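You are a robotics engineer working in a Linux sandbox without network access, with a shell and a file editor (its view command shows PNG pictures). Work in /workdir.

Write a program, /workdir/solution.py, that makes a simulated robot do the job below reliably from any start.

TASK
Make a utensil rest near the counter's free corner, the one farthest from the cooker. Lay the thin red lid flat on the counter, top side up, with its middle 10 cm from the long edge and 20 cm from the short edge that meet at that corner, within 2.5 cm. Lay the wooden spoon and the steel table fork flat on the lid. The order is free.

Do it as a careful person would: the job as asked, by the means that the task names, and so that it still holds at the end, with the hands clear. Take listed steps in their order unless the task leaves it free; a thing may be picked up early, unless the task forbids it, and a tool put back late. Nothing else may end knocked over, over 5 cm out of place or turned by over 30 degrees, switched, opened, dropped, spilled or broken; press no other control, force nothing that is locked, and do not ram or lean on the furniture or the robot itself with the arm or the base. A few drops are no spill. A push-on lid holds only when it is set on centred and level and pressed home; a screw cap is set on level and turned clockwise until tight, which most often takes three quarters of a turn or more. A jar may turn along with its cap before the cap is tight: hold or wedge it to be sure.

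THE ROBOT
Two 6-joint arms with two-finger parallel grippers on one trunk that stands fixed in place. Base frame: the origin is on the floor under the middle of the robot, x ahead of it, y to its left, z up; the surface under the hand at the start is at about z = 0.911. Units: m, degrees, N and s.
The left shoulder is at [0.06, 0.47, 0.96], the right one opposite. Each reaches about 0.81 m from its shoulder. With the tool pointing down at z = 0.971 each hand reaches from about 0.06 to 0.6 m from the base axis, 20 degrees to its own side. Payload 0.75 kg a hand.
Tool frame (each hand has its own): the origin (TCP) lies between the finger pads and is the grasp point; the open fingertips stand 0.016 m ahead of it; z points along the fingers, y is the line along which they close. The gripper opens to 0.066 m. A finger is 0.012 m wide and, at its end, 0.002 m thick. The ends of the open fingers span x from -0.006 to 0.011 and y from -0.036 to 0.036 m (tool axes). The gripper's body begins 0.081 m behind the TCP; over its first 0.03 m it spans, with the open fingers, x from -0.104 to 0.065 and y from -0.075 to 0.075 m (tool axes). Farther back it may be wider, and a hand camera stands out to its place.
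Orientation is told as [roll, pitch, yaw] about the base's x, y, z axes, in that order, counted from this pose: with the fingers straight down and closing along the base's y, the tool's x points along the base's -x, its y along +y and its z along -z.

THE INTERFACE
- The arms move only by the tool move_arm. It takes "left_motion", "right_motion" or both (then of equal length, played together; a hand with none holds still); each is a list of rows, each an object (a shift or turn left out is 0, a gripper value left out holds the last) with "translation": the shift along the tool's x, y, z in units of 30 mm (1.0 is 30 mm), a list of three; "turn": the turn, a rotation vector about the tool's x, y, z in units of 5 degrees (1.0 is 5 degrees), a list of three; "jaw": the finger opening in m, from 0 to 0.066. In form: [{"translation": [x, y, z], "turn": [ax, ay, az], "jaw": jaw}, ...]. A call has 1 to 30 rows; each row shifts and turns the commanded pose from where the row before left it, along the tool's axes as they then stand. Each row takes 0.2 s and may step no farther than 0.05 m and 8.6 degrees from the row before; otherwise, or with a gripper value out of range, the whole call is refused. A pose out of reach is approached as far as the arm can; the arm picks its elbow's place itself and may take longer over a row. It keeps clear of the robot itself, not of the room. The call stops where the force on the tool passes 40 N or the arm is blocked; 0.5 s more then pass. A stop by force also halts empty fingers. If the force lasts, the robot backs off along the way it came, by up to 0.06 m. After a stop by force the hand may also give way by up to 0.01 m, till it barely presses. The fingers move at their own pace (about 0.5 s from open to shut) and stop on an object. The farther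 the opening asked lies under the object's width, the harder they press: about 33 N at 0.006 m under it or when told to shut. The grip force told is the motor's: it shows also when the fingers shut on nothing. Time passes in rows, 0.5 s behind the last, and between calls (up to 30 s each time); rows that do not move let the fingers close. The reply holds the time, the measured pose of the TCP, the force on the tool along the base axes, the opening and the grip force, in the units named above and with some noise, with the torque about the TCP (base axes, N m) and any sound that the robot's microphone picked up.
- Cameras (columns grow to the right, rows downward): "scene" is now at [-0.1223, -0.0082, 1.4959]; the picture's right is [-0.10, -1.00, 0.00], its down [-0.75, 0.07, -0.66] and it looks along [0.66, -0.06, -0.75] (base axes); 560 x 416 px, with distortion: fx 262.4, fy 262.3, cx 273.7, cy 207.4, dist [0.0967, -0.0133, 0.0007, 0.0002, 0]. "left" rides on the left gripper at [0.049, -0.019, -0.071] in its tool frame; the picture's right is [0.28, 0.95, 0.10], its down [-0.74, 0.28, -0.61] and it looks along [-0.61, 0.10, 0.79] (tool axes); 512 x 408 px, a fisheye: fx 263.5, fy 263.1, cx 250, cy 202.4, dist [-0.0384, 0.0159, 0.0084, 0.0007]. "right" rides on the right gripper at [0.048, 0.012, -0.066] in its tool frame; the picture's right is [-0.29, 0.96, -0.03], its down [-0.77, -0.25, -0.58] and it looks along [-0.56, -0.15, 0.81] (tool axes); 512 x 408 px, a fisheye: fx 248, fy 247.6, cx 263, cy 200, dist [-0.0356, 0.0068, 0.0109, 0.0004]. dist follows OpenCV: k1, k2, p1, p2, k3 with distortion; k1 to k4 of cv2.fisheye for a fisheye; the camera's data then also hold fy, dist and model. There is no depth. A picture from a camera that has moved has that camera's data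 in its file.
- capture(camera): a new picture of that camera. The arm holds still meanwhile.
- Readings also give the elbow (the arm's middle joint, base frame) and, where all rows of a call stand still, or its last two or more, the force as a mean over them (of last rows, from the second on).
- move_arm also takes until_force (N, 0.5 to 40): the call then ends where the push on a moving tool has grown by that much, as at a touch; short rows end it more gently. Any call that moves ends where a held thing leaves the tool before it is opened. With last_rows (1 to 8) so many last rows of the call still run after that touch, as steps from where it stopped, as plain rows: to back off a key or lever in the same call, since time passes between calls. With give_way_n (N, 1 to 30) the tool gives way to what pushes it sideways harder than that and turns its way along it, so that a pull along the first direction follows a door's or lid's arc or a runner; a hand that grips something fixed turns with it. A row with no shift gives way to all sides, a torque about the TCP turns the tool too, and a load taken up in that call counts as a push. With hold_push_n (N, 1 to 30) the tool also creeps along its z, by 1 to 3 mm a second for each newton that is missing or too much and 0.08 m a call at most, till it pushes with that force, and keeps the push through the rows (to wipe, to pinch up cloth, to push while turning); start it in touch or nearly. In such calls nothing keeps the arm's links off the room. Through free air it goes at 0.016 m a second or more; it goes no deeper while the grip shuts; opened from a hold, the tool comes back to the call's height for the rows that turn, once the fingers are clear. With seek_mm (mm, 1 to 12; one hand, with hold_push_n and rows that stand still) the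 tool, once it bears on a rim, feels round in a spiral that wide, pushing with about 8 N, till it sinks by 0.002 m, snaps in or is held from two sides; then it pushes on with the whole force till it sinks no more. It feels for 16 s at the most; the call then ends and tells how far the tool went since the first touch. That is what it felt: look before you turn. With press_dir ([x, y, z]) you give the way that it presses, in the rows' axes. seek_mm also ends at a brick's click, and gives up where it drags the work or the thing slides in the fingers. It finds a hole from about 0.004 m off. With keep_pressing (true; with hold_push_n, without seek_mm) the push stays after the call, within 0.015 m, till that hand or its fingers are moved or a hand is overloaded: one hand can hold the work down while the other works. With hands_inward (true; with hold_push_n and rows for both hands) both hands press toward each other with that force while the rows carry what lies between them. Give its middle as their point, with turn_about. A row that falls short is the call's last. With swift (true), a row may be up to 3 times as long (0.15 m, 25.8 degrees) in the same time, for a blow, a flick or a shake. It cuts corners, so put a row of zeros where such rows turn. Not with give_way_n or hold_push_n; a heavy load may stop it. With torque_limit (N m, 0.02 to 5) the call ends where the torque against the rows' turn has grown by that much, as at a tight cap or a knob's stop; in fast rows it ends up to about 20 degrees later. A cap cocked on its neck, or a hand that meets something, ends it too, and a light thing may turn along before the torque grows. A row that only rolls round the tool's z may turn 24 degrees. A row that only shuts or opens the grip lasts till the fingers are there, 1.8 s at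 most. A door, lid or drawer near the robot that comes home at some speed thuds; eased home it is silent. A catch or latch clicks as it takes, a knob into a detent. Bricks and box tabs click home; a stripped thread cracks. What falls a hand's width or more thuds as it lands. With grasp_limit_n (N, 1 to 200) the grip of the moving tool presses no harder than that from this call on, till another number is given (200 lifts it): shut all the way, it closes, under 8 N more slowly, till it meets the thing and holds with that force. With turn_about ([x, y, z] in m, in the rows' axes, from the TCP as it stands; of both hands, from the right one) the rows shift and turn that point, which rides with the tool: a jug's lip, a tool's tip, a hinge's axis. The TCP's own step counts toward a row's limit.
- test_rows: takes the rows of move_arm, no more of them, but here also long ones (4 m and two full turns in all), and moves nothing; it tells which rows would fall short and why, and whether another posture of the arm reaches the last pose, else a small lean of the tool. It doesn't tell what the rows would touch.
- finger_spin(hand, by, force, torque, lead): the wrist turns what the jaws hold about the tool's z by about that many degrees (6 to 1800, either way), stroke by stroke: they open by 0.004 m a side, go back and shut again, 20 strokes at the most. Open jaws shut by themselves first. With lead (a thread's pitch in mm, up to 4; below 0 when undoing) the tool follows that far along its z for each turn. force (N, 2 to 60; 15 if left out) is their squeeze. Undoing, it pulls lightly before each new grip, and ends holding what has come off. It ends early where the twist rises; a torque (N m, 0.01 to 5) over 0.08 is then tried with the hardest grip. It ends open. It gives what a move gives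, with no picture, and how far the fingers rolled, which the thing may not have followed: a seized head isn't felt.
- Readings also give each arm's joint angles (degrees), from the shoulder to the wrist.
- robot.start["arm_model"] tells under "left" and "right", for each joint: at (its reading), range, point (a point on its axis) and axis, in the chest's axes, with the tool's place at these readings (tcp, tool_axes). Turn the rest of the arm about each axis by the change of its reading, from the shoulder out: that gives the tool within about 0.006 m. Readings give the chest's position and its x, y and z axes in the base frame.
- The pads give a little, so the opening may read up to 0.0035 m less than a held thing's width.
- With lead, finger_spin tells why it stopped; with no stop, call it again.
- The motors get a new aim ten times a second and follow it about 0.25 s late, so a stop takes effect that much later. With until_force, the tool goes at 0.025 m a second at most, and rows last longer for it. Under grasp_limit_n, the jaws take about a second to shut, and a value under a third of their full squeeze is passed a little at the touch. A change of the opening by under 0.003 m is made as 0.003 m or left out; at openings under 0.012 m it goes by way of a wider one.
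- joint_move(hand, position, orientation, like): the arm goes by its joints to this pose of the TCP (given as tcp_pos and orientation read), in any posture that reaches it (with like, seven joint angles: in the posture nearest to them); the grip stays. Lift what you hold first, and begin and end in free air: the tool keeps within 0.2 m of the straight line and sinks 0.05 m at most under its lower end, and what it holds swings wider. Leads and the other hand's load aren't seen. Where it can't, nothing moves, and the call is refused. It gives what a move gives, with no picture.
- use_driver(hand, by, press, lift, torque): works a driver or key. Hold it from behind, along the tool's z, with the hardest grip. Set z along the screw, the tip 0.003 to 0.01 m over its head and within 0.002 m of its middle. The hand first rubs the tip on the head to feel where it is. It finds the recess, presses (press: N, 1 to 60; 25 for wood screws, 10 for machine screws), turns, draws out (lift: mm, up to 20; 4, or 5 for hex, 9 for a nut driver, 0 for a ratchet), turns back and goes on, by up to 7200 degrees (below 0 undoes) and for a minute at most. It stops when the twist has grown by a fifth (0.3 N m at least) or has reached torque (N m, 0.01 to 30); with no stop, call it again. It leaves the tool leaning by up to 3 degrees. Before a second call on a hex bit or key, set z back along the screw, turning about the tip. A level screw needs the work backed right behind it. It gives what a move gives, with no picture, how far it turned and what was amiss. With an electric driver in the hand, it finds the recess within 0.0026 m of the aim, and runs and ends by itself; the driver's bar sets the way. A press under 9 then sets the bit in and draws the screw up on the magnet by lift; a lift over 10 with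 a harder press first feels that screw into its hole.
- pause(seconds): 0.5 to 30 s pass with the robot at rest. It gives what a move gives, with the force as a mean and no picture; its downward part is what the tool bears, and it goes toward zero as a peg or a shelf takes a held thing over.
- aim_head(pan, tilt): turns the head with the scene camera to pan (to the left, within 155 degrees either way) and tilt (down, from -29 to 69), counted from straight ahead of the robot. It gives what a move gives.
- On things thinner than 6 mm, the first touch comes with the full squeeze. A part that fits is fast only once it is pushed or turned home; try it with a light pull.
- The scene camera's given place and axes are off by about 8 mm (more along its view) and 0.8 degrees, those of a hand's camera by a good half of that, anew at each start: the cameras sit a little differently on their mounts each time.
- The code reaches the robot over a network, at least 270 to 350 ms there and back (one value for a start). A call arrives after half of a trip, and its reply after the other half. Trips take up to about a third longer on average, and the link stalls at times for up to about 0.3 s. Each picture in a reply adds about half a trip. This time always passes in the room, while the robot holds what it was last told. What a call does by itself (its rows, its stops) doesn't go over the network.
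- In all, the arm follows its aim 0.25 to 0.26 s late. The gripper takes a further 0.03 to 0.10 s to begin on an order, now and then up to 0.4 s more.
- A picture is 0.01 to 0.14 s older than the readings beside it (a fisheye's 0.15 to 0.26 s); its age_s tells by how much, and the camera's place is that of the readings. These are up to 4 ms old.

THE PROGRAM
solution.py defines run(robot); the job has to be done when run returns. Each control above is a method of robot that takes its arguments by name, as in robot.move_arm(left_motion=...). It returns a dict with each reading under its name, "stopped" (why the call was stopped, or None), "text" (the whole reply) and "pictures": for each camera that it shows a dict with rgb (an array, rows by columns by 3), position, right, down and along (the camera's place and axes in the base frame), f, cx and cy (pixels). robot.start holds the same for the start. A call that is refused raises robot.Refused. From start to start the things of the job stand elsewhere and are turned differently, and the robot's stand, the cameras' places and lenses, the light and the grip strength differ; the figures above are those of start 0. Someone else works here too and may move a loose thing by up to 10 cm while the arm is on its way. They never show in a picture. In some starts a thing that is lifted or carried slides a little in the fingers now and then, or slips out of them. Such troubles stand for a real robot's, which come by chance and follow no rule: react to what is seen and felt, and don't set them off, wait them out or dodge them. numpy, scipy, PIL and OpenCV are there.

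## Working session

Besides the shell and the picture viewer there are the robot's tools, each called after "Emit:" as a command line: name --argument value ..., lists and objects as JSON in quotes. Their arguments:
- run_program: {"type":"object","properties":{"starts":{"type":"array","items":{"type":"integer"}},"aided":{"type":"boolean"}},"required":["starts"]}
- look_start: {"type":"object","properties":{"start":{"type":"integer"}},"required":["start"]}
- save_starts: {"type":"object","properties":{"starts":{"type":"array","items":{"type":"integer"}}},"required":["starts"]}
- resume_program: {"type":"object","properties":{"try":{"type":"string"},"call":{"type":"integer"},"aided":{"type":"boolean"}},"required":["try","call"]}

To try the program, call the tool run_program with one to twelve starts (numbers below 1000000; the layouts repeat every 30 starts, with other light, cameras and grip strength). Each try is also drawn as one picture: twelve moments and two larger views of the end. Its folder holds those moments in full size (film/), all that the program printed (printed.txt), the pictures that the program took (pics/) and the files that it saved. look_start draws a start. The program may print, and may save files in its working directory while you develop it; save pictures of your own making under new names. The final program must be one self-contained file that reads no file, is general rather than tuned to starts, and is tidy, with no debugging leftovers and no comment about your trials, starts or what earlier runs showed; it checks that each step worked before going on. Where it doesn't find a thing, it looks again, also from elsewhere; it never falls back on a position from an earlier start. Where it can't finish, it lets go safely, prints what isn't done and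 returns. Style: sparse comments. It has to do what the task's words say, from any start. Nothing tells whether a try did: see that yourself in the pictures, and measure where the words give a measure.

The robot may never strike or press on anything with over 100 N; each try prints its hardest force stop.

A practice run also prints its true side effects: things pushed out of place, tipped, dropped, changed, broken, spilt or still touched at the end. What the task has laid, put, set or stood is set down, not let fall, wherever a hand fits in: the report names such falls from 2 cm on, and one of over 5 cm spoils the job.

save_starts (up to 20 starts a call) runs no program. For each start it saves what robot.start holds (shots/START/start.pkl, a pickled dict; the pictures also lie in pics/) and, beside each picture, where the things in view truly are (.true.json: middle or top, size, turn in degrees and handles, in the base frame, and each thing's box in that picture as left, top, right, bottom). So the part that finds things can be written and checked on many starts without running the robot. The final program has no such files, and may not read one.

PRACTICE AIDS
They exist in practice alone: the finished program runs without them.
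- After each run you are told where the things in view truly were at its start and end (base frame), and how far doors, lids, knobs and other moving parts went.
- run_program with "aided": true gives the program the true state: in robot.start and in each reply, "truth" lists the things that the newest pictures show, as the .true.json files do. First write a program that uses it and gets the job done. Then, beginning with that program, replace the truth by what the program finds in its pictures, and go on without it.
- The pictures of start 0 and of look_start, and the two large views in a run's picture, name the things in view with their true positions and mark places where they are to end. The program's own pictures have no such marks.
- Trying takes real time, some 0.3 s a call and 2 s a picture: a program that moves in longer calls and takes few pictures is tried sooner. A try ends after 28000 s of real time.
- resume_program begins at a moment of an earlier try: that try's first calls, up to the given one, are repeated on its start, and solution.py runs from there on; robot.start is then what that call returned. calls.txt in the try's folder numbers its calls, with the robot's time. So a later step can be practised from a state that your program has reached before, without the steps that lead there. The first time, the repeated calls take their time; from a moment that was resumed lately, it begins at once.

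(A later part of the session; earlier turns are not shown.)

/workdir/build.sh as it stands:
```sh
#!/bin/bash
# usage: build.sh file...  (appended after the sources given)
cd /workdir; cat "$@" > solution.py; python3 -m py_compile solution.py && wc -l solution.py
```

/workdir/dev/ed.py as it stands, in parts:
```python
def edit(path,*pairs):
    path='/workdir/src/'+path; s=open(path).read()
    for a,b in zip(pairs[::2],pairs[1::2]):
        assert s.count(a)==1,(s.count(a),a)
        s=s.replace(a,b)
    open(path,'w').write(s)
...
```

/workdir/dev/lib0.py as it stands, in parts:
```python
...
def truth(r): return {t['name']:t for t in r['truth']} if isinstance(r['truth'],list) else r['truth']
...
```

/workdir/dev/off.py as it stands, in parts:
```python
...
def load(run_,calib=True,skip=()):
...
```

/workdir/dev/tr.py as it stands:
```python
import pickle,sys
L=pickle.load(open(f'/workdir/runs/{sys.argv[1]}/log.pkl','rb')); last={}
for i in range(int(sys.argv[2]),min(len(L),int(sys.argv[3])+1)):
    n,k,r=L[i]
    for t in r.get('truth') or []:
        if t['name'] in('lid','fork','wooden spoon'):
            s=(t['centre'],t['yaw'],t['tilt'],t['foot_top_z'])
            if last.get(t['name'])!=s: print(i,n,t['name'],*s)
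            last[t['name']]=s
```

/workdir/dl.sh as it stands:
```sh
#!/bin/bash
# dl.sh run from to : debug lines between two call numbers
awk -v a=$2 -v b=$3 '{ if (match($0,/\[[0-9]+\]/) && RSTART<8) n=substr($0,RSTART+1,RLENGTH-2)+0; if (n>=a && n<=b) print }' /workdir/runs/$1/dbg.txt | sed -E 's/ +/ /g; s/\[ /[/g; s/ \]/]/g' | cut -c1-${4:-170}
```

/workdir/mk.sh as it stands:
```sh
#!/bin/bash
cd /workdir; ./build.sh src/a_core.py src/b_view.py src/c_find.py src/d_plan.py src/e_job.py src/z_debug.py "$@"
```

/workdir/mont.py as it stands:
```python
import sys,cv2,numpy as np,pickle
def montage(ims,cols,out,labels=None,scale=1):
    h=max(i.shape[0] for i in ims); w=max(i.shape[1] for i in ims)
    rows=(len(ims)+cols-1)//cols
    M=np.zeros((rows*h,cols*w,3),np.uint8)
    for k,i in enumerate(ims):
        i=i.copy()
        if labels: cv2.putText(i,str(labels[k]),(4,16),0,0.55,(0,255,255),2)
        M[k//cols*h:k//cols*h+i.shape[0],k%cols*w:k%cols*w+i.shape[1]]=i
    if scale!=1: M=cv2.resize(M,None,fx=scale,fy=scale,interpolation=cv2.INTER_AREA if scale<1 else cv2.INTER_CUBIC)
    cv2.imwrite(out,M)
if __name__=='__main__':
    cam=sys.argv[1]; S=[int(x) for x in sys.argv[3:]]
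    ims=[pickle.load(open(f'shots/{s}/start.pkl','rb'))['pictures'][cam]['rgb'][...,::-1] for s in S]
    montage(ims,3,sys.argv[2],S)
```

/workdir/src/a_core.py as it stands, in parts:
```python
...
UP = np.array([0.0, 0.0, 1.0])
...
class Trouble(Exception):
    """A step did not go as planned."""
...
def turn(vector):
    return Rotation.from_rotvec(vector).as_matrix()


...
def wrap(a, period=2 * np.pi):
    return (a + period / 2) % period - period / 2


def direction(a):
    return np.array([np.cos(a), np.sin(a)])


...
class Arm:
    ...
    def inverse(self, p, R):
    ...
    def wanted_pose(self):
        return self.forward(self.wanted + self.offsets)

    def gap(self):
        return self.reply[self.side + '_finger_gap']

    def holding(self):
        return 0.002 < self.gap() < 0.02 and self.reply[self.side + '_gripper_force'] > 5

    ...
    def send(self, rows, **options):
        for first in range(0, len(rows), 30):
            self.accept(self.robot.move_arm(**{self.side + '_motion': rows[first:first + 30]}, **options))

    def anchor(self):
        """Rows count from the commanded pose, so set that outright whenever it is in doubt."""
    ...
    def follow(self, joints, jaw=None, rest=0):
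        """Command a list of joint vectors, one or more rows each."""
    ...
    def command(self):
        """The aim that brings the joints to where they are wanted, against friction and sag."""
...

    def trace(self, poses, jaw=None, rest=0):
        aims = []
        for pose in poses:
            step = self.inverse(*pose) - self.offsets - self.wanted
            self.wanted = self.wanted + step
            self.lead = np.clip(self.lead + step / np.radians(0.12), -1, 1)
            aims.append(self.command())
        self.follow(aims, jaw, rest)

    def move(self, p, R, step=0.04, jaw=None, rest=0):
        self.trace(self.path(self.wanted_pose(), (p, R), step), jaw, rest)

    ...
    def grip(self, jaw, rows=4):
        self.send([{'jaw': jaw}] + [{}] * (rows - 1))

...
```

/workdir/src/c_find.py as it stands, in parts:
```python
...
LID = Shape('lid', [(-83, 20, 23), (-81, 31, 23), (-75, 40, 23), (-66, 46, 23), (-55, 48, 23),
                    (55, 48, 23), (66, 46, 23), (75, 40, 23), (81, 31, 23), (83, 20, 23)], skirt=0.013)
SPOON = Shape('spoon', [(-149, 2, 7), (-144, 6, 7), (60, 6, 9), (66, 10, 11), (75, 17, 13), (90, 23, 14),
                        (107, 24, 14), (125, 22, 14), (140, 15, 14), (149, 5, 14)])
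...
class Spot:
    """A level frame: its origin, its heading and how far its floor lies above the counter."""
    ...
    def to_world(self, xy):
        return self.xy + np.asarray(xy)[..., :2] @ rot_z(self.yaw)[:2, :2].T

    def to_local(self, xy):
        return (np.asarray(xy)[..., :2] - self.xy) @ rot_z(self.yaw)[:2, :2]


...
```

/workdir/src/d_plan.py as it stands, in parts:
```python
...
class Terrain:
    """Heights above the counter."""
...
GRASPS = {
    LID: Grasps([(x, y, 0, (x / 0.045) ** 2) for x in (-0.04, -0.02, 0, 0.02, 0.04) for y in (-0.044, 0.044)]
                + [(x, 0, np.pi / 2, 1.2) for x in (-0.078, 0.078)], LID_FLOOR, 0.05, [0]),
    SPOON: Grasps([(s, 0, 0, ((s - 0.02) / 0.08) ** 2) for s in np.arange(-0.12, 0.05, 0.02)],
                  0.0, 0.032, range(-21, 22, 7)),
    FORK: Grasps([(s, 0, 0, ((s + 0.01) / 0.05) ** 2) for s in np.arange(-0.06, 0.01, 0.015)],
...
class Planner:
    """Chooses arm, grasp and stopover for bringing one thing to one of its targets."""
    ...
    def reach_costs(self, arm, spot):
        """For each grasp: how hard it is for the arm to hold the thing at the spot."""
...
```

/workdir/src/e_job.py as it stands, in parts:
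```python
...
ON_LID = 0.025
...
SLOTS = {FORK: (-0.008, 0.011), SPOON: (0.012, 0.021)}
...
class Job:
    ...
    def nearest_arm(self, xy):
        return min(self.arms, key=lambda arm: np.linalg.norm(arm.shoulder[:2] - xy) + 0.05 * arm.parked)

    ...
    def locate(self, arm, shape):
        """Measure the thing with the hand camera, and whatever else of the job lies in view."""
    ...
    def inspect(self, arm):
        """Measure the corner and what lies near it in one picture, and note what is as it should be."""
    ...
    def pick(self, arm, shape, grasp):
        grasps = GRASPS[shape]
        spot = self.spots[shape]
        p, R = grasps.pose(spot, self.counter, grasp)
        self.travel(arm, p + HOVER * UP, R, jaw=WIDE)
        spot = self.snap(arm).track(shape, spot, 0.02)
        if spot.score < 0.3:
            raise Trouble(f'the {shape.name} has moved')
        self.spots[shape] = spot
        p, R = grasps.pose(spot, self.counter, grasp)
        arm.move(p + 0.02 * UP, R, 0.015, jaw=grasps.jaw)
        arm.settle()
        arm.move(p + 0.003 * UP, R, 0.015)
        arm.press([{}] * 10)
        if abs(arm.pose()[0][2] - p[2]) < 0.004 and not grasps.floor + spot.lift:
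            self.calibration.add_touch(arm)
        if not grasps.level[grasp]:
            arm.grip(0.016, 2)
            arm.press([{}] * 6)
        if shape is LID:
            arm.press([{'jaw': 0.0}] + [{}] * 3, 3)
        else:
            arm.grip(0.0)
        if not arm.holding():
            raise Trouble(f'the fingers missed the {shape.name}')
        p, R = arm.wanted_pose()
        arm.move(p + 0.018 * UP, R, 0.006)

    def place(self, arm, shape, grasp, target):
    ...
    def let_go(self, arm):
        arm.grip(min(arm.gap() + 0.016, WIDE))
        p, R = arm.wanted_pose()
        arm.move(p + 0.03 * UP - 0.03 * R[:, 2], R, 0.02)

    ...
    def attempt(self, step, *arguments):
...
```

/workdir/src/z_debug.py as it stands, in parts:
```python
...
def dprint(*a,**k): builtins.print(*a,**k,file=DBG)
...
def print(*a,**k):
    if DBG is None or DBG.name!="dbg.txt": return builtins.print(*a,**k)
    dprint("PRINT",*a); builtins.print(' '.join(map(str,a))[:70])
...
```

```bash
cd /workdir && cat > dev/e10.py <<'EOF'

def main(robot):
    job=Job(robot); SLOTS[SPOON]=(-0.04,0.01)
    for s in (LID,SPOON): job.attempt(job.search,s)
    for _ in range(4):
        if LID not in job.done: job.attempt(job.advance,LID)
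    for _ in range(4):
        if not job.spots[SPOON].lift: job.attempt(job.advance,SPOON)
    rng=np.random.default_rng(int(abs(robot.start['left_tcp_pos'][0])*1e4)); arm=job.nearest_arm(job.spots[LID].xy); G=GRASPS[SPOON]
    T=lambda n='wooden spoon': robot.truth[n]
    out=[]; held=False
    job.inspect(arm)
    for trial in range(45):
        try:
            if not held:
                job.locate(arm,SPOON); job.inspect(arm)
                pl=Planner(SPOON,Terrain(),job.counter,job.corner)
                g=np.where(G.level,G.costs+pl.reach_costs(arm,job.spots[SPOON]),np.inf).argmin()
                job.pick(arm,SPOON,g); held=True; arm.anchor()
            lid=job.spots[LID]; fr=Spot(lid.xy,lid.yaw+np.pi*(abs(wrap(job.spots[SPOON].yaw-lid.yaw))>1.6))
            def pose(al,ac,yaw,roll,up):
                t=Spot(fr.to_world([al,ac]),fr.yaw+np.radians(yaw),ON_LID+up); p,R=G.pose(t,job.counter,g)
                c=np.r_[t.xy,job.counter+t.lift+0.007]; M=turn(np.r_[direction(t.yaw),0]*np.radians(roll))
                return c+M@(p-c),M@R
            al,ac,yaw,roll=rng.uniform(-0.07,-0.025),rng.uniform(-0.018,0.018),rng.uniform(-2,2),rng.uniform(-16,16)
            arm.move(*pose(al,0,0,18,0.025),rest=1); a=T()['tilt']
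            arm.move(*pose(al,0,0,-18,0.025),rest=1); b=T()['tilt']
            own=(a*a-b*b)/72
            if abs(own)>50: break
            tool=np.clip(roll-own,-20,20); roll=tool+own
            arm.move(*pose(al,ac,yaw,tool,0.012),0.01,rest=1)
            l=T('lid'); e=Spot(l['centre'],fr.yaw).to_local(T()['centre'])-[al,ac]; ez=T()['centre'][2]-l['centre'][2]-0.0155-0.012
            arm.move(*pose(al-e[0],ac-e[1],yaw,tool,-ez),0.005); before=T()
            arm.grip(arm.gap()+0.012,10); after=T(); l=T('lid')
            arm.grip(0.0); again=T()
            out.append(dict(cmd=(al,ac,yaw,roll,own),before=before,after=after,lid=l,again=again,gap=arm.gap()))
            if not arm.holding(): raise Trouble('missed')
            if ez<-0.003 or ez>0.006 or abs(e[0])>0.02: raise Trouble('shifted')
            p,R=arm.wanted_pose(); arm.move(p+0.02*UP,R,0.01)
        except Trouble as t:
            dprint('TR',t); held=False; job.let_go(arm)
        pickle.dump(out,open('trials.pkl','wb'))
EOF
./mk.sh dev/e10.py; ./dl.sh 018_start87 41 50; python3 dev/tr.py 018_start87 41 52
```

```text
1394 solution.py
[41] press t=93 left [0.4814 0.0952 0.93] err [-0.8 0.2 -1.] [-0.5 -0.2 0.] F [10.5, -9.8, 6.9] gap 0.0318 slack 23
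[42] grip t=95 left [0.4825 0.0961 0.9296] err [1. 0.9 -0.1] [0.2 -0.1 0.] F [12.4, -11.9, 6.4] gap 0.0102 slack 23
[43] trace t=97 left [0.4829 0.0949 0.9809] err [1.4 -0.4 33.3] [-0.8 -0.7 0.5] F [-8.7, 8.6, -7.8] gap 0.0102 slack 14
 cal left [0. 0.1 -0.1 1. 0.3 0.9] [1.6 2. -2.4] [-0.2 -0. 0.] z 0.9123 pairs 14 n 494 med 0.43 in 0.99
[43] == place left spoon 
[44] anchor t=98 left [0.4825 0.0956 0.9505] err [1. 0.3 2.8] [-0.1 -0.1 0.3] F [23.2, -20.5, 2.7] gap 0.0102 slack 19
[45] trace t=102 left [0.4169 0.2524 0.9698] err [0.6 0.9 -1.] [0. 0.2 -0.1] F [16.0, -10.1, 0.8] gap 0.0102 slack 49
 [46] track lid half 0.02 (0.397,0.266,84° l0.0 s0.41) seen 0.42 size 1.02 next [] err [-3. 0.] -1° tilt 0 z [0.922, 0.938]
[47] trace t=104 left [0.4168 0.2525 0.9664] err [0.5 1. 0.5] [0. -0. -0.] F [1.9, -0.9, 4.5] gap 0.0102 slack 48
[48] trace t=105 left [0.417 0.2526 0.956] err [0.7 1. 2.1] [-0.1 -0.2 -0.] F [1.3, 0.2, 7.0] gap 0.0102 slack 46
[48] == let_go left
[49] grip t=107 left [0.417 0.2522 0.9558] err [0.7 0.6 1.9] [-0.2 -0.3 -0.] F [-0.7, 0.5, -0.7] gap 0.0261 slack 46
[50] trace t=109 left [0.4168 0.2544 1.0136] err [0.2 -0.3 -0.1] [-0.1 -0.1 -0.3] F [1.5, -2.2, -8.2] gap 0.0261 slack 43
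[50] == inspect left
41 move_arm lid [0.396, 0.263, 0.93] -95.0 0 [0.922, 0.938]
41 move_arm wooden spoon [0.484, 0.091, 0.92] -14.0 0 [0.912, 0.927]
41 move_arm fork [0.688, 0.318, 0.922] 70.0 0 [0.912, 0.932]
42 move_arm wooden spoon [0.485, 0.092, 0.92] -14.0 1 [0.911, 0.928]
43 move_arm wooden spoon [0.486, 0.09, 0.971] -14.0 2 [0.96, 0.982]
44 joint_move wooden spoon [0.485, 0.091, 0.94] -14.0 1 [0.932, 0.949]
45 move_arm wooden spoon [0.416, 0.246, 0.96] -95.0 2 [0.95, 0.97]
47 move_arm wooden spoon [0.416, 0.246, 0.957] -95.0 2 [0.946, 0.967]
48 move_arm lid [0.396, 0.262, 0.93] -95.0 0 [0.922, 0.939]
48 move_arm wooden spoon [0.416, 0.247, 0.946] -95.0 2 [0.938, 0.955]
49 move_arm lid [0.396, 0.263, 0.93] -95.0 0 [0.922, 0.939]
49 move_arm wooden spoon [0.424, 0.245, 0.945] -94.0 54 [0.92, 0.971]
50 move_arm wooden spoon [0.424, 0.245, 0.945] -94.0 63 [0.919, 0.971]
```

```bash
cd /workdir && cat dev/ed.py && python3 - <<'EOF'
exec(open('/workdir/dev/ed.py').read())
edit('a_core.py','''    def trace(self, poses, jaw=None, rest=0):
        aims = []
        for pose in poses:
            step = self.inverse(*pose) - self.offsets - self.wanted
            self.wanted = self.wanted + step
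            self.lead = np.clip(self.lead + step / np.radians(0.12), -1, 1)
            aims.append(self.command())
        self.follow(aims, jaw, rest)
''','''    def want(self, p, R):
        step = self.inverse(p, R) - self.offsets - self.wanted
        self.wanted = self.wanted + step
        self.lead = np.clip(self.lead + step / np.radians(0.12), -1, 1)
        return self.command()

    def trace(self, poses, jaw=None, rest=0):
        self.follow([self.want(*pose) for pose in poses], jaw, rest)
''')
edit('e_job.py','''        arm.move(p + 0.018 * UP, R, 0.006)
''','''        arm.want(p + 0.018 * UP, R)
        arm.anchor()
''')
EOF
./mk.sh dev/e10.py
```

```text
def edit(path,*pairs):
    path='/workdir/src/'+path; s=open(path).read()
    for a,b in zip(pairs[::2],pairs[1::2]):
        assert s.count(a)==1,(s.count(a),a)
        s=s.replace(a,b)
    open(path,'w').write(s)
def swap(path,first,after,new):
    path='/workdir/src/'+path; s=open(path).read(); i=s.index(first); j=s.index(after,i+1) if after else len(s)
    open(path,'w').write(s[:i]+new+s[j:])
1395 solution.py
```

Emit:
run_program --starts '[74,79,84,87]' --aided true

```text
start 74: the program ran to its end; ended at 1050 s after 481 calls; force stops 0; side effects: wooden spoon is still touched; wooden spoon doesn't lie flat; picture: runs/019_start74/film.png
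truly, at the start (base frame, m): lid middle [0.378, 0.073, 0.93], turned -91.0 degrees; laminate counter top [0.647, -0.14, 0.911], turned -95.0 degrees; wooden spoon middle [0.513, 0.134, 0.919], turned 93.0 degrees; fork middle [0.655, 0.347, 0.922], turned -3.0 degrees; pepper mill head middle [0.498, -0.258, 1.054], turned to 0.0 degrees (shut 0.0, open 360.0); pepper mill middle [0.498, -0.258, 0.971], turned -84.0 degrees; salt shaker middle [0.588, -0.354, 0.955], turned -127.0 degrees; peeled avocado half middle [0.673, -0.568, 0.931]
truly, at the end (base frame, m): lid middle [0.5, 0.484, 0.93], turned -88.0 degrees; laminate counter top [0.647, -0.14, 0.911], turned -95.0 degrees; wooden spoon middle [0.503, 0.429, 0.964], turned 94.0 degrees; fork middle [0.655, 0.347, 0.922], turned -3.0 degrees; serving bowl middle [0.891, 0.453, 0.958], turned -81.0 degrees
truly, parts that move: pepper mill head turns from 0 (shut) to 360 (open) degrees: 0 at the start, 0 to 0 on the way, 0 at the end
calls 482 t 1050

start 79: the program ran to its end; ended at 1129 s after 517 calls; force stops 0; side effects: none; picture: runs/019_start79/film.png
truly, at the start (base frame, m): lid middle [0.371, -0.705, 0.934], turned -37.0 degrees; laminate counter top [0.662, -0.921, 0.915], turned -88.0 degrees; wooden spoon middle [0.583, -0.523, 0.923], turned -138.0 degrees; fork middle [0.616, -0.281, 0.927], turned -10.0 degrees
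truly, at the end (base frame, m): lid middle [0.33, -0.338, 0.934], turned -86.0 degrees; laminate counter top [0.662, -0.921, 0.915], turned -88.0 degrees; wooden spoon middle [0.34, -0.301, 0.949], turned -87.0 degrees; fork middle [0.616, -0.281, 0.927], turned -10.0 degrees
truly, parts that move: pepper mill head turns from 0 (shut) to 360 (open) degrees: 0 at the start, 0 to 0 on the way, 0 at the end; cutlery cupboard drawer slides from 0 (shut) to 380 (open) mm: 59.6 at the start, 59.6 to 59.6 on the way, 59.6 at the end
calls 518 t 1129

start 84: the program ran to its end; ended at 1184 s after 579 calls; force stops 2, the hardest at 40 N; side effects: none; picture: runs/019_start84/film.png
truly, at the start (base frame, m): lid middle [0.41, 0.187, 0.936], turned -100.0 degrees; laminate counter top [0.684, 0.049, 0.917], turned -95.0 degrees; wooden spoon middle [0.453, 0.341, 0.925], turned 161.0 degrees; fork middle [0.69, 0.542, 0.928], turned -23.0 degrees; sponge middle [0.576, -0.624, 0.934]; pepper mill head middle [0.573, -0.172, 1.06], turned to 0.0 degrees (shut 0.0, open 360.0); pepper mill middle [0.573, -0.172, 0.977], turned -123.0 degrees
truly, at the end (base frame, m): lid middle [0.581, 0.642, 0.938], turned -126.0 degrees; laminate counter top [0.684, 0.049, 0.917], turned -95.0 degrees; wooden spoon middle [0.568, 0.607, 0.925], turned 87.0 degrees; fork middle [0.699, 0.543, 0.928], turned -24.0 degrees
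truly, parts that move: pepper mill head turns from 0 (shut) to 360 (open) degrees: 0 at the start, 0 to 0 on the way, 0 at the end
CRASH KeyError(<<run_path>.Shape object at 0x7f0d41580cd0>)

start 87: the program ran to its end; ended at 1130 s after 522 calls; force stops 0; side effects: wooden spoon is still touched; wooden spoon doesn't lie flat; picture: runs/019_start87/film.png
truly, at the start (base frame, m): lid middle [0.331, -0.036, 0.93], turned -109.0 degrees; laminate counter top [0.627, -0.365, 0.912], turned -96.0 degrees; wooden spoon middle [0.484, 0.091, 0.92], turned -14.0 degrees; fork middle [0.688, 0.318, 0.922], turned 70.0 degrees; pepper mill head middle [0.499, -0.388, 1.055], turned to 0.0 degrees (shut 0.0, open 360.0); pepper mill middle [0.499, -0.388, 0.971], turned -119.0 degrees; salt shaker middle [0.502, -0.488, 0.956], turned -70.0 degrees
truly, at the end (base frame, m): lid middle [0.484, 0.251, 0.93], turned -99.0 degrees; laminate counter top [0.627, -0.365, 0.912], turned -96.0 degrees; wooden spoon middle [0.49, 0.281, 0.964], turned -99.0 degrees; fork middle [0.688, 0.318, 0.922], turned 70.0 degrees
truly, parts that move: pepper mill head turns from 0 (shut) to 360 (open) degrees: 0 at the start, 0 to 0 on the way, 0 at the end
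calls 523 t 1130
```

```bash
cd /workdir && cat > dev/a11.py <<'EOF'
exec(open('/workdir/dev/off.py').read())
R=[]
for f in sorted(glob.glob(f'/workdir/runs/{sys.argv[1]}_*/trials.pkl')):
    for o in pickle.load(open(f,'rb')):
        l,s=o['lid'],o['after']; y=np.radians(l['yaw']); fl=abs(wrap(y-np.radians(s['yaw'])))>1.6
        R.append([*Spot(l['centre'],y+np.pi*fl).to_local(s['centre'])*1000,o['cmd'][3],o['before']['tilt'],s['tilt'],1000*(o['before']['centre'][2]-l['centre'][2]),1000*(s['centre'][2]-l['centre'][2]),l['tilt'],o['again']['tilt']])
R=np.array(R); R=R[abs(R[:,1])<24]
for lo in range(-85,-15,10):
    S=R[(R[:,0]>=lo)&(R[:,0]<lo+10)]; S=S[np.argsort(S[:,2])]
    print(lo,'dz',np.median(S[:,6]).round(1) if len(S) else '',' '.join(f"{np.sign(r[2])*r[3]:.0f}>{r[4]:.0f}"+(f"(y{r[1]:.0f})" if r[4]>6 else '') for r in S))
EOF
python3 dev/a11.py 019; grep -A1 "grip" runs/019_start*/dbg.txt | grep anchor | sed -E 's/ +/ /g' | cut -c14-160 | head -12
```

```text
-85 dz  
-75 dz 15.0 -15>14(y8) -15>13(y-12) -11>14(y-10) -11>14(y-1) -10>13(y11) -10>14(y-4) -9>13(y7) -9>13(y9) -9>10(y10) -8>9(y18) -6>6 -6>14(y-3) -4>2 -3>2 0>1 1>2 3>4 4>13(y-6) 13>13(y1) 8>2 9>6 11>2 11>13(y11) 13>13(y3) 13>13(y4) 13>13(y11) 13>13(y21) 14>14(y9)
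-65 dz 15.0 -19>7(y-12) -17>1 -14>12(y10) -15>1 -15>14(y-9) -14>1 -13>14(y10) -11>4 -12>14(y-2) -11>14(y0) -9>11(y15) -7>11(y9) -8>11(y10) -11>13(y-3) -5>3 -3>14(y-16) -3>1 -3>1 -2>1 -2>1 -1>1 -1>1 0>1 1>13(y-11) 0>1 3>14(y6) 4>1 6>14(y-15) 8>14(y1) 12>14(y1) 10>13(y2) 14>2
-55 dz 15.0 -16>6 -15>1 -15>14(y-7) -14>14(y-17) -14>15(y-22) -14>1 -14>15(y-12) -13>8(y13) -12>14(y-12) -10>15(y-22) -10>14(y8) -9>14(y-13) -6>1 -7>7(y4) -6>14(y-5) -4>1 -4>1 -2>9(y15) -1>1 -1>1 0>14(y-7) 2>1 0>1 5>6 4>14(y-3) 6>1 7>1 7>14(y-4) 13>1
-45 dz 15.0 -20>14(y-2) -19>14(y-16) -16>1 -15>1 -15>1 -18>1 -15>14(y-14) -12>14(y10) -13>14(y12) -11>14(y-1) -10>14(y-14) -8>14(y-13) -5>1 -6>1 -7>14(y-14) -6>1 -1>1 -1>1 0>1 1>1 2>14(y-14) 4>14(y-1) 5>14(y3) 8>1 4>14(y-4) 7>1 7>14(y3) 8>14(y-5) 9>1 9>1 13>1
-35 dz 15.0 -15>1 -15>14(y18) -14>14(y10) -18>1 -15>14(y-12) -13>14(y14) -12>14(y18) -12>14(y-15) -10>14(y-7) -10>14(y-14) -11>14(y7) -7>14(y-8) -8>14(y18) -8>14(y-14) -7>14(y9) -6>1 -5>1 -4>1 -4>1 1>1 2>1 3>14(y9) 6>1 4>14(y2) 5>14(y9) 6>1 5>1 9>1 10>1 10>1 12>1 14>14(y2)
-25 dz 16.0 -16>1 -15>14(y-2) -12>14(y17) 5>1
t74/dbg.txt-[43] anchor t=97 left [0.6077 0.1818 0.939 ] err [-0. 0.7 -2.3] [ 0.3 0.1 -0.3] F [0.4, -0.8, -7.6] gap 0.0095 slack 10
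t74/dbg.txt-[64] anchor t=140 left [0.4275 0.4631 0.9654] err [ 0.1 0.2 -1. ] [-0. -0.1 -0. ] F [1.8, 0.8, -9.2] gap 0.0099 slack 38
t74/dbg.txt-[104] anchor t=226 left [0.4398 0.4549 0.9655] err [ 0.2 -0.4 -1. ] [ 0. 0.3 -0.1] F [1.8, -0.4, -9.2] gap 0.0099 slack 41
t74/dbg.txt-[158] anchor t=346 left [0.4214 0.4526 0.9657] err [ 0.2 -0. -0.7] [-0.1 0.2 0.1] F [1.8, 0.8, -9.2] gap 0.0099 slack 37
t74/dbg.txt-[219] anchor t=479 left [0.4509 0.462 0.9652] err [ 0.4 -0. -0.9] [-0. 0. -0.] F [1.3, 0.3, -9.3] gap 0.0099 slack 44
t74/dbg.txt-[238] anchor t=520 left [0.4641 0.4293 0.9652] err [-0.2 -0.1 -0.9] [-0. 0.1 -0. ] F [1.5, -0.4, -8.6] gap 0.0099 slack 47
t74/dbg.txt-[292] anchor t=638 left [0.4555 0.4498 0.9651] err [-0.3 0.3 -0.9] [ 0.1 0.2 -0.1] F [1.9, 0.6, -9.2] gap 0.0099 slack 45
t74/dbg.txt-[314] anchor t=685 left [0.4672 0.4358 0.9655] err [ 0.3 0.1 -0.5] [ 0.1 0.2 -0. ] F [1.7, 0.5, -8.6] gap 0.0099 slack 48
t74/dbg.txt-[389] anchor t=850 left [0.4974 0.4477 0.9647] err [ 0.5 -0. -1.2] [ 0.1 -0. -0. ] F [1.5, 1.6, -7.9] gap 0.0099 slack 46
t74/dbg.txt-[411] anchor t=895 left [0.4918 0.4539 0.9652] err [-0.3 -0. -1.1] [-0. 0.1 -0.3] F [1.1, -0.9, -8.8] gap 0.0099 slack 46
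t74/dbg.txt-[439] anchor t=955 left [0.5064 0.4515 0.9648] err [-0.1 -0.4 -1.4] [-0.1 0.1 -0. ] F [0.6, 0.0, -8.7] gap 0.0099 slack 45
t79/dbg.txt-[45] anchor t=104 right [ 0.562 -0.4954 0.948 ] err [-0.1 1.1 -1.7] [0.1 0.2 0. ] F [1.9, -0.1, -7.5] gap 0.0095 slack 38
```

```bash
cd /workdir && cat > dev/e11.py <<'EOF'

def main(robot):
    job=Job(robot); SLOTS[SPOON]=(-0.035,0.015)
    for s in (LID,SPOON): job.attempt(job.search,s)
    for _ in range(4):
        if LID not in job.done: job.attempt(job.advance,LID)
    for _ in range(4):
        if not job.spots[SPOON].lift: job.attempt(job.advance,SPOON)
    rng=np.random.default_rng(int(abs(robot.start['left_tcp_pos'][0])*1e4)); arm=job.nearest_arm(job.spots[LID].xy); G=GRASPS[SPOON]
    T=lambda n='wooden spoon': robot.truth[n]
    out=[]; held=False
    job.inspect(arm)
    for trial in range(44):
        try:
            if not held:
                job.locate(arm,SPOON); job.inspect(arm)
                pl=Planner(SPOON,Terrain(),job.counter,job.corner)
                g=np.where(G.level,G.costs+pl.reach_costs(arm,job.spots[SPOON]),np.inf).argmin()
                job.pick(arm,SPOON,g); held=True; arm.anchor()
            lid=job.spots[LID]; fr=Spot(lid.xy,lid.yaw+np.pi*(abs(wrap(job.spots[SPOON].yaw-lid.yaw))>1.6))
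            def pose(al,ac,yaw,roll,up):
                t=Spot(fr.to_world([al,ac]),fr.yaw+np.radians(yaw),ON_LID+up); p,R=G.pose(t,job.counter,g)
                c=np.r_[t.xy,job.counter+t.lift+0.007]; M=turn(np.r_[direction(t.yaw),0]*np.radians(roll))
                return c+M@(p-c),M@R
            al,ac,yaw,roll=-0.035,rng.uniform(0.012,0.023)*rng.choice([-1,1]),0,rng.uniform(-5,5)
            arm.move(*pose(al,0,0,12,0.02),rest=1); a=T()['tilt']
            arm.move(*pose(al,0,0,-12,0.02),rest=1); b=T()['tilt']
            own=(a*a-b*b)/48
            if abs(own)>50: break
            tool=np.clip(roll-own,-20,20)
            if abs(own)>22: tool=0 if abs(own)<30 else tool/2
            roll=tool+own
            arm.move(*pose(al,ac,yaw,tool,0.012),0.01,rest=1)
            l=T('lid'); e=Spot(l['centre'],fr.yaw).to_local(T()['centre'])-[al,ac]; ez=T()['centre'][2]-l['centre'][2]-0.0155-0.012
            h=rng.choice([-0.005,-0.002,0.0,0.002]); V=trial%4
            arm.trace([pose(al-e[0],ac-e[1],yaw,tool,z-ez) for z in np.r_[[0.011]*3,np.linspace(0.01,h,6)]],rest=1); before=T()
            st=[]; gap=arm.gap()
            def note(): st.append((arm.gap(),arm.reply[arm.side+'_gripper_force'],T()['tilt']))
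            note()
            if V==1: arm.send([{'jaw':0.0}]+[{}]*5,grasp_limit_n=1); note()
            if V==2: arm.grip(gap+0.0035,5); note()
            if V==3: arm.grip(gap+0.001,4); note(); arm.grip(gap+0.0042,4); note()
            arm.send([{'jaw':gap+0.012}]+[{}]*7,grasp_limit_n=200); after=T(); l=T('lid')
            arm.grip(0.0); again=T()
            out.append(dict(cmd=(al,ac,yaw,roll,own),before=before,after=after,lid=l,again=again,gap=arm.gap(),V=V,h=h,st=st))
            if not arm.holding(): raise Trouble('missed')
            if ez<-0.004 or ez>0.006 or abs(e[0])>0.025: raise Trouble('shifted')
            p,R=arm.wanted_pose(); arm.move(p+0.02*UP,R,0.01)
        except Trouble as t:
            dprint('TR',t); held=False; job.let_go(arm)
        pickle.dump(out,open('trials.pkl','wb'))
EOF
./mk.sh dev/e11.py
```

```text
1404 solution.py
```

Emit:
run_program --starts '[74,79,84,87]' --aided true

```text
start 74: the program ran to its end; ended at 1057 s after 495 calls; force stops 0; side effects: wooden spoon is still touched; picture: runs/020_start74/film.png
truly, at the start (base frame, m): lid middle [0.378, 0.073, 0.93], turned -91.0 degrees; laminate counter top [0.647, -0.14, 0.911], turned -95.0 degrees; wooden spoon middle [0.513, 0.134, 0.919], turned 93.0 degrees; fork middle [0.655, 0.347, 0.922], turned -3.0 degrees; pepper mill head middle [0.498, -0.258, 1.054], turned to 0.0 degrees (shut 0.0, open 360.0); pepper mill middle [0.498, -0.258, 0.971], turned -84.0 degrees; salt shaker middle [0.588, -0.354, 0.955], turned -127.0 degrees; peeled avocado half middle [0.673, -0.568, 0.931]
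truly, at the end (base frame, m): lid middle [0.502, 0.477, 0.93], turned -94.0 degrees; laminate counter top [0.647, -0.14, 0.911], turned -95.0 degrees; wooden spoon middle [0.478, 0.445, 0.959], turned 86.0 degrees; fork middle [0.655, 0.347, 0.922], turned -3.0 degrees; serving bowl middle [0.891, 0.453, 0.958], turned -81.0 degrees
truly, parts that move: pepper mill head turns from 0 (shut) to 360 (open) degrees: 0 at the start, 0 to 0 on the way, 0 at the end
the spoon has moved
calls 496 t 1057

start 79: the program ran to its end; ended at 1283 s after 599 calls; force stops 0; side effects: none; picture: runs/020_start79/film.png
truly, at the start (base frame, m): lid middle [0.371, -0.705, 0.934], turned -37.0 degrees; laminate counter top [0.662, -0.921, 0.915], turned -88.0 degrees; wooden spoon middle [0.583, -0.523, 0.923], turned -138.0 degrees; fork middle [0.616, -0.281, 0.927], turned -10.0 degrees
truly, at the end (base frame, m): lid middle [0.381, -0.334, 0.934], turned -94.0 degrees; wooden spoon middle [0.4, -0.3, 0.949], turned -94.0 degrees; fork middle [0.616, -0.281, 0.927], turned -10.0 degrees
truly, parts that move: pepper mill head turns from 0 (shut) to 360 (open) degrees: 0 at the start, 0 to 0 on the way, 0 at the end; cutlery cupboard drawer slides from 0 (shut) to 380 (open) mm: 59.6 at the start, 59.6 to 59.6 on the way, 59.6 at the end
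the right arm stopped: stopped in row 8 (right hand): the held thing l
calls 600 t 1282

start 84: the program ran to its end; ended at 121 s after 54 calls; force stops 0; side effects: none; picture: runs/020_start84/film.png
truly, at the start (base frame, m): lid middle [0.41, 0.187, 0.936], turned -100.0 degrees; laminate counter top [0.684, 0.049, 0.917], turned -95.0 degrees; wooden spoon middle [0.453, 0.341, 0.925], turned 161.0 degrees; fork middle [0.69, 0.542, 0.928], turned -23.0 degrees; sponge middle [0.576, -0.624, 0.934]; pepper mill head middle [0.573, -0.172, 1.06], turned to 0.0 degrees (shut 0.0, open 360.0); pepper mill middle [0.573, -0.172, 0.977], turned -123.0 degrees
truly, at the end (base frame, m): lid middle [0.445, 0.67, 0.936], turned -95.0 degrees; laminate counter top [0.684, 0.049, 0.917], turned -95.0 degrees; wooden spoon middle [0.452, 0.341, 0.925], turned 161.0 degrees; fork middle [0.69, 0.542, 0.928], turned -23.0 degrees
truly, parts that move: pepper mill head turns from 0 (shut) to 360 (open) degrees: 0 at the start, 0 to 0 on the way, 0 at the end
the left arm stopped: stopped in row 9 (left hand): the held thing lef
the spoon is not where it was
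the left arm stopped: stopped in row 18 (left hand): the held thing le
CRASH KeyError(<<run_path>.Shape object at 0x7ff853580cd0>)

start 87: the program ran to its end; ended at 1023 s after 476 calls; force stops 0; side effects: wooden spoon is still touched; wooden spoon doesn't lie flat; picture: runs/020_start87/film.png
truly, at the start (base frame, m): lid middle [0.331, -0.036, 0.93], turned -109.0 degrees; laminate counter top [0.627, -0.365, 0.912], turned -96.0 degrees; wooden spoon middle [0.484, 0.091, 0.92], turned -14.0 degrees; fork middle [0.688, 0.318, 0.922], turned 70.0 degrees; pepper mill head middle [0.499, -0.388, 1.055], turned to 0.0 degrees (shut 0.0, open 360.0); pepper mill middle [0.499, -0.388, 0.971], turned -119.0 degrees; salt shaker middle [0.502, -0.488, 0.956], turned -70.0 degrees
truly, at the end (base frame, m): lid middle [0.405, 0.251, 0.93], turned -99.0 degrees; laminate counter top [0.627, -0.365, 0.912], turned -96.0 degrees; wooden spoon middle [0.388, 0.289, 0.964], turned -99.0 degrees; fork middle [0.688, 0.318, 0.922], turned 70.0 degrees
truly, parts that move: pepper mill head turns from 0 (shut) to 360 (open) degrees: 0 at the start, 0 to 0 on the way, 0 at the end
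calls 477 t 1023
```

```bash
cd /workdir && cat > dev/a12.py <<'EOF'
exec(open('/workdir/dev/off.py').read())
O=[o for f in sorted(glob.glob(f'/workdir/runs/{sys.argv[1]}_*/trials.pkl')) for o in pickle.load(open(f,'rb'))]
for V in sorted({o['V'] for o in O}):
    for h in sorted({o['h'] for o in O}):
        print(V,h,' '.join(f"{'-' if o['cmd'][3]<0 else ''}"+'>'.join(str(s[2]) for s in o['st'])+f">{o['after']['tilt']}" for o in O if o['V']==V and o['h']==h))
    print('   ',[o['st'] for o in O if o['V']==V][::8])
EOF
python3 dev/a12.py 020; ./dl.sh 020_start84 18 60 170 | grep -v "trace\|cal left\|settle\|grip\|press"; python3 dev/tr.py 020_start84 18 60 | grep lid
```

```text
0 -0.005 1>4 -3>1 7>14 -20>14 -1>15 0>1 0>1 2>15 4>14 -12>14 1>1 -11>14
0 -0.002 -1>1 -2>14 -5>14 4>14 -3>1 5>14 -2>1 -1>1 0>2
0 0.0 -2>1 4>14 -23>14 1>14 -2>16 1>1
0 0.002 -1>1 8>1 -5>1 0>1 -0>14 1>1
    [[(0.0099, 32.7, 1)], [(0.0099, 32.8, 1)], [(0.0097, 28.3, 1)], [(0.0099, 32.6, 1)], [(0.0099, 32.9, 0)]]
1 -0.005 1>1>1 1>1>1 -1>1>1 -4>2>11 -4>8>15
1 -0.002 -1>1>0 -2>2>1 6>1>1 0>4>1 -1>0>4 -2>14>8 -21>21>14 2>2>1 1>0>3
1 0.0 2>1>1 -22>22>14 -5>4>1 3>3>14 -5>3>1 -4>1>1
1 0.002 4>4>5 -26>27>1 1>2>14 0>0>1 -26>26>14 2>2>1 5>5>14
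    [[(0.0099, 33.0, 4), (0.0105, 3.4, 4)], [(0.0099, 32.6, 6), (0.0109, 2.9, 1)], [(0.0099, 33.1, 1), (0.0108, 3.0, 0)], [(0.0099, 33.2, 4), (0.0108, 3.3, 8)]]
2 -0.005 0>1>1 -2>0>1 1>1>1 6>1>1 3>14>14 -2>1>4
2 -0.002 1>1>1 -2>1>1 4>14>14 -3>11>16 -5>1>1 2>14>14 -4>1>1 4>14>14
2 0.0 -3>1>1 -31>1>1 1>1>2 -3>1>1 -24>1>1 2>14>14 -5>1>1 -4>1>1 2>13>14 -25>1>1 5>14>14 -5>1>1
2 0.002 -2>1>1 -24>2>1 -2>1>1 -20>14>14 4>14>14
    [[(0.0099, 33.7, 0), (0.0133, 0.0, 1)], [(0.0099, 32.6, 1), (0.0129, 0.1, 1)], [(0.0099, 27.9, 3), (0.0139, 0.1, 14)], [(0.0102, 33.6, 20), (0.0141, 0.0, 14)]]
3 -0.005 2>2>2>3 -1>0>1>2 -1>1>1>2 1>1>1>1 -8>13>14>14 5>11>14>13 -5>6>1>1 9>9>16>18 -19>5>1>1 -4>2>1>9 0>0>1>0
3 -0.002 -3>3>1>1 -4>14>14>14 -1>1>1>1 -3>1>1>1 -22>14>14>14
3 0.0 0>1>1>1 1>0>1>1 -2>1>1>1 -1>1>1>1 -3>1>1>1 -1>1>1>1 -3>0>1>1 -28>4>1>1 -24>14>14>14
3 0.002 4>1>1>1 -27>12>14>14 -4>1>1>1 -2>0>1>1 -4>1>1>1 -1>1>1>1
    [[(0.0099, 33.3, 0), (0.0109, 0.8, 1), (0.0139, 0.0, 1)], [(0.0099, 33.0, 1), (0.0112, 1.2, 1), (0.0143, 0.3, 1)], [(0.0099, 28.1, 1), (0.0109, 0.5, 1), (0.0139, 0.1, 1)], [(0.0102, 32.7, 19), (0.0111, 0.0, 5), (0.0141, 0.1, 1)]]
 corner (0.357,0.889,-95° l0.0 s0.52)
 done [] lid at [0.6828 0.1084]
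 plan lid [] cost 0.00 left ([0.0, -0.044], [0.0, 0.0, -1.0]) -> (0.440,0.681,85° l0.0 s0.00) GOAL 0.0s
[19] == locate left lid
 [21] track spoon half 0.035 (0.458,0.355,163° l0.0 s0.53) seen 0.73 size 1.00 next [] err [-0. -15.] 2° tilt 0 z [0.917, 0.933]
 [21] find lid half 0.14 (0.423,0.201,82° l0.0 s0.87) seen 0.97 size 1.03 next [0.17, 0.11] err [-16. 10.] 2° tilt 0 z [0.927, 0.944]
 plan lid [] cost 0.00 left ([0.0, -0.044], [0.0, 0.0, -1.0]) -> (0.440,0.681,85° l0.0 s0.00) GOAL 0.0s
[21] == pick left lid 
 [23] track lid half 0.02 (0.420,0.196,82° l0.0 s0.50) seen 0.67 size 1.03 next [] err [-11. 8.] 2° tilt 0 z [0.927, 0.944]
[29] anchor t=63 left [0.4627 0.1895 0.9767] err [-0.2 -0.1 -2.2] [0.3 0.3 0.2] F [-0.6, 0.9, -10.5] gap 0.0109 slack 36
[29] == place left lid 
[30] STOPPED stopped in row 9 (left hand): the held thing left the tool; the commanded pose is now the measured one
 TROUBLE in place the left arm stopped: stopped in row 9 (left hand): the held thing left the tool; the commanded pose is now the measured one
[30] == let_go left
 TROUBLE in advance the left arm stopped: stopped in row 9 (left hand): the held thing left the tool; the commanded pose is now the measured one
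PRINT the left arm stopped: stopped in row 9 (left hand): the held thing left the tool; the commanded pose is now the measured one
[32] == advance lid
 plan lid [] cost 0.00 left ([0.0, -0.044], [0.0, 0.0, -1.0]) -> (0.440,0.681,85° l0.0 s0.00) GOAL 0.0s
 plan spoon ['keep_free'] cost 2.75 left ([0.04, 0.0], [0.0, 0.0, -1.0]) -> (0.410,0.262,115° l0.0 s0.00) 0.5s
[32] == locate left spoon
[33] anchor t=71 left [0.5333 0.368 1.0475] err [0. 1. 1.8] [-0. 0. 0.2] F [-20.6, 4.4, -8.0] gap 0.016 slack 24
 [35] track lid half 0.035 (0.472,0.336,83° l0.0 s0.87) seen 1.00 size 1.03 next [] err [-18. 6.] 2° tilt 1 z [0.927, 0.948]
 [35] find spoon half 0.14 (0.460,0.355,163° l0.0 s0.41) seen 1.00 size 1.01 next [0.21, 0.2] err [-2. -15.] 2° tilt 0 z [0.917, 0.933]
 [35] find spoon half 0.14 (0.457,0.349,163° l0.025 s0.41) seen 1.00 size 0.90 next [0.22, 0.2] err [-1. -9.] 2° tilt 0 z [0.917, 0.933]
 [37] track lid half 0.035 (0.472,0.334,83° l0.0 s0.85) seen 0.96 size 1.03 next [] err [-16. 7.] 2° tilt 1 z [0.927, 0.948]
 [37] find spoon half 0.14 (0.461,0.355,163° l0.0 s0.42) seen 1.00 size 1.02 next [0.2, 0.2] err [-3. -16.] 2° tilt 0 z [0.917, 0.933]
 [37] find spoon half 0.14 (0.457,0.360,163° l0.025 s0.41) seen 1.00 size 0.93 next [0.19, 0.19] err [2. -20.] 2° tilt 0 z [0.917, 0.933]
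 TROUBLE in locate the spoon is not where it was
 TROUBLE in advance the spoon is not where it was
PRINT the spoon is not where it was
[37] == advance lid
 plan lid [] cost 0.00 left ([0.0, -0.044], [0.0, 0.0, -1.0]) -> (0.440,0.681,85° l0.0 s0.00) GOAL 0.0s
[37] == inspect left
 corner (0.362,0.891,-94° l0.0 s0.50)
 done [] lid at [0.5478 0.1511]
 plan lid [] cost 0.00 left ([0.0, -0.044], [0.0, 0.0, -1.0]) -> (0.447,0.684,86° l0.0 s0.00) GOAL 0.0s
[39] == locate left lid
 [41] find lid half 0.14 (0.473,0.335,83° l0.0 s0.89) seen 0.99 size 1.04 next [0.2, 0.2] err [-18. 7.] 2° tilt 1 z [0.927, 0.948]
 plan lid [] cost 0.00 left ([0.0, -0.044], [0.0, 0.0, -1.0]) -> (0.447,0.684,86° l0.0 s0.00) GOAL 0.0s
[41] == pick left lid 
 [43] track lid half 0.02 (0.470,0.332,83° l0.0 s0.45) seen 0.66 size 1.04 next [] err [-14. 5.] 2° tilt 1 z [0.927, 0.948]
[48] anchor t=107 left [0.5143 0.3257 0.9769] err [-0.5 -0.1 -1.9] [-0. 0.3 0.2] F [0.2, 0.3, -8.5] gap 0.0109 slack 39
[48] == place left lid 
[49] STOPPED stopped in row 18 (left hand): the held thing left the tool; the commanded pose is now the measured one
 TROUBLE in place the left arm stopped: stopped in row 18 (left hand): the held thing left the tool; the commanded pose is now the measured one
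[49] == let_go left
 TROUBLE in advance the left arm stopped: stopped in row 18 (left hand): the held thing left the tool; the commanded pose is now the measured one
PRINT the left arm stopped: stopped in row 18 (left hand): the held thing left the tool; the commanded pose is now the measured one
[51] == advance lid
 plan lid [] cost 0.00 left ([0.0, -0.044], [0.0, 0.0, -1.0]) -> (0.447,0.684,86° l0.0 s0.00) GOAL 0.0s
[51] == inspect left
[52] anchor t=116 left [0.4908 0.6832 1.036] err [0. 0.2 2.6] [0.1 -0.3 -0.1] F [-14.7, -7.4, -5.3] gap 0.016 slack 27
 corner (0.362,0.891,-94° l0.0 s0.49)
 [54] find lid half 0.12 (0.445,0.685,87° l0.0 s0.74) seen 0.88 size 1.02 next [0.2, 0.16] err [-15. -2.] 2° tilt 0 z [0.927, 0.944]
 done ['lid'] lid at [0.1999 0.0978]
Traceback (most recent call last):
 File "solution.py", line 1351, in run
 try: globals().get('main',real_run)(spy); print('calls',len(LOG),'t',round(spy.t))
 ~~~~~~~~~~~~~~~~~~~~~~~~~~~~~~^^^^^
 File "solution.py", line 1361, in main
 if not job.spots[SPOON].lift: job.attempt(job.advance,SPOON)
 ~~~~~~~~~^^^^^^^
KeyError: <<run_path>.Shape object at 0x7ff853580cd0>

PRINT CRASH KeyError(<<run_path>.Shape object at 0x7ff853580cd0>)
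18 move_arm lid [0.41, 0.187, 0.936] -100.0 0 [0.927, 0.944]
28 move_arm lid [0.409, 0.187, 0.936] -99.0 1 [0.927, 0.945]
29 joint_move lid [0.408, 0.187, 0.952] -99.0 1 [0.942, 0.961]
30 move_arm lid [0.463, 0.319, 0.938] -99.0 1 [0.927, 0.948]
47 move_arm lid [0.464, 0.319, 0.938] -99.0 1 [0.927, 0.948]
48 joint_move lid [0.463, 0.319, 0.954] -99.0 1 [0.943, 0.965]
49 move_arm lid [0.445, 0.67, 0.936] -95.0 0 [0.927, 0.944]
```

```bash
cd /workdir && cat > dev/a13.py <<'EOF'
exec(open('/workdir/dev/off.py').read())
for run in sys.argv[1:]:
  R=[]
  for f in sorted(glob.glob(f'/workdir/runs/{run}_*/trials.pkl')):
    O=pickle.load(open(f,'rb'))
    for o,n in zip(O,O[1:]):
        fin=n['cmd'][4]+o['cmd'][3]-o['cmd'][4]
        if abs(abs(fin)-o['after']['tilt'])>3 : fin=n['cmd'][4]
        if abs(abs(fin)-o['after']['tilt'])>4: continue
        l,s=o['lid'],o['after']; y=np.radians(l['yaw']); fl=abs(wrap(y-np.radians(s['yaw'])))>1.6
        R.append((o.get('V',0),o['cmd'][3],fin,Spot(l['centre'],y+np.pi*fl).to_local(s['centre'])[1]*1000,o.get('h',0)*1000))
  R=np.array(R)
  for Vs in ((0,1),(2,3)):
    S=R[np.isin(R[:,0],Vs)]; S=S[np.argsort(S[:,1])]
    print(run,Vs,' '.join(f"{r[1]:.0f}>{r[2]:.0f}"+(f"(y{r[3]:.0f},h{r[4]:.0f})" if abs(r[2])>6 and Vs[0] else '') for r in S)); print()
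EOF
python3 dev/a13.py 019 020
```

```text
019 (0, 1) -20>-14 -20>-14 -18>-7 -16>-6 -16>1 -16>4 -15>2 -15>-14 -15>0 -15>-11 -15>1 -15>1 -14>-15 -14>-13 -14>-14 -14>1 -14>1 -14>0 -14>-1 -14>-11 -14>-13 -14>-14 -14>-13 -14>-14 -14>-17 -13>11 -13>-14 -13>-14 -13>-12 -13>-13 -12>-11 -12>-12 -12>-14 -11>-13 -11>-14 -11>-10 -11>-2 -11>-14 -10>-17 -10>-14 -10>-15 -10>-14 -10>-14 -10>-14 -10>11 -10>-11 -10>-12 -10>-14 -9>-13 -9>-13 -8>-14 -8>-14 -8>-10 -8>1 -7>-11 -7>-8 -7>-14 -7>-15 -7>-7 -6>-14 -6>-1 -6>1 -6>-13 -6>-13 -6>-6 -6>-14 -5>-11 -5>-5 -5>0 -5>2 -5>0 -4>0 -4>0 -4>0 -3>1 -3>-14 -3>0 -3>-0 -3>1 -2>2 -2>-1 -1>-2 -1>-2 -1>1 -0>2 0>-11 0>-1 0>1 0>1 0>-2 0>1 1>1 1>-2 1>-11 1>1 1>7 2>1 2>2 3>-13 3>-15 3>-14 4>-14 4>-14 4>-13 4>0 5>-13 5>-14 5>-2 5>-1 5>-14 5>0 5>2 6>10 6>-1 7>1 7>0 7>-15 8>-0 8>-12 8>-17 8>1 9>-12 9>2 9>-7 9>1 10>2 11>0 11>-14 12>-11 13>0 14>-14 14>-15 15>1

019 (2, 3) 

020 (0, 1) -30>-14 -27>1 -23>-14 -22>-17 -21>-15 -21>-14 -5>1 -4>0 -4>-11 -4>1 -4>-14 -4>-1 -3>-15 -3>-9 -3>-2 -2>1 -2>-6 -1>0 -1>-1 -0>1 -0>14 0>0 0>-1 0>0 0>1 1>-3 1>1 1>0 1>-13 1>-12 2>-6 2>1 2>-1 2>-14 2>1 2>2 3>-12 3>1 4>-2 4>-15 4>-8 5>-15 5>-14 5>1 5>-14

020 (2, 3) -29>0 -26>-14(y-21,h2) -25>0 -24>-2 -24>-1 -24>-0 -21>-13(y-16,h-2) -20>-14(y13,h2) -5>1 -5>1 -5>7(y-24,h-5) -5>1 -5>-0 -4>0 -4>1 -4>1 -3>-0 -3>0 -3>0 -3>1 -2>2 -2>1 -2>0 -2>1 -2>2 -2>1 -1>1 -1>2 -1>0 -1>-1 -1>-15(y-22,h-2) -1>1 -0>1 0>1 0>1 0>-1 1>1 1>1 1>-16(y21,h-2) 2>-13(y-10,h0) 2>-3 2>1 3>-15(y24,h-5) 3>-10(y16,h-5) 4>-13(y14,h-2) 4>-4 4>-1 4>-13(y19,h-2) 4>-14(y-16,h0) 5>-14(y-14,h-5) 5>1
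```

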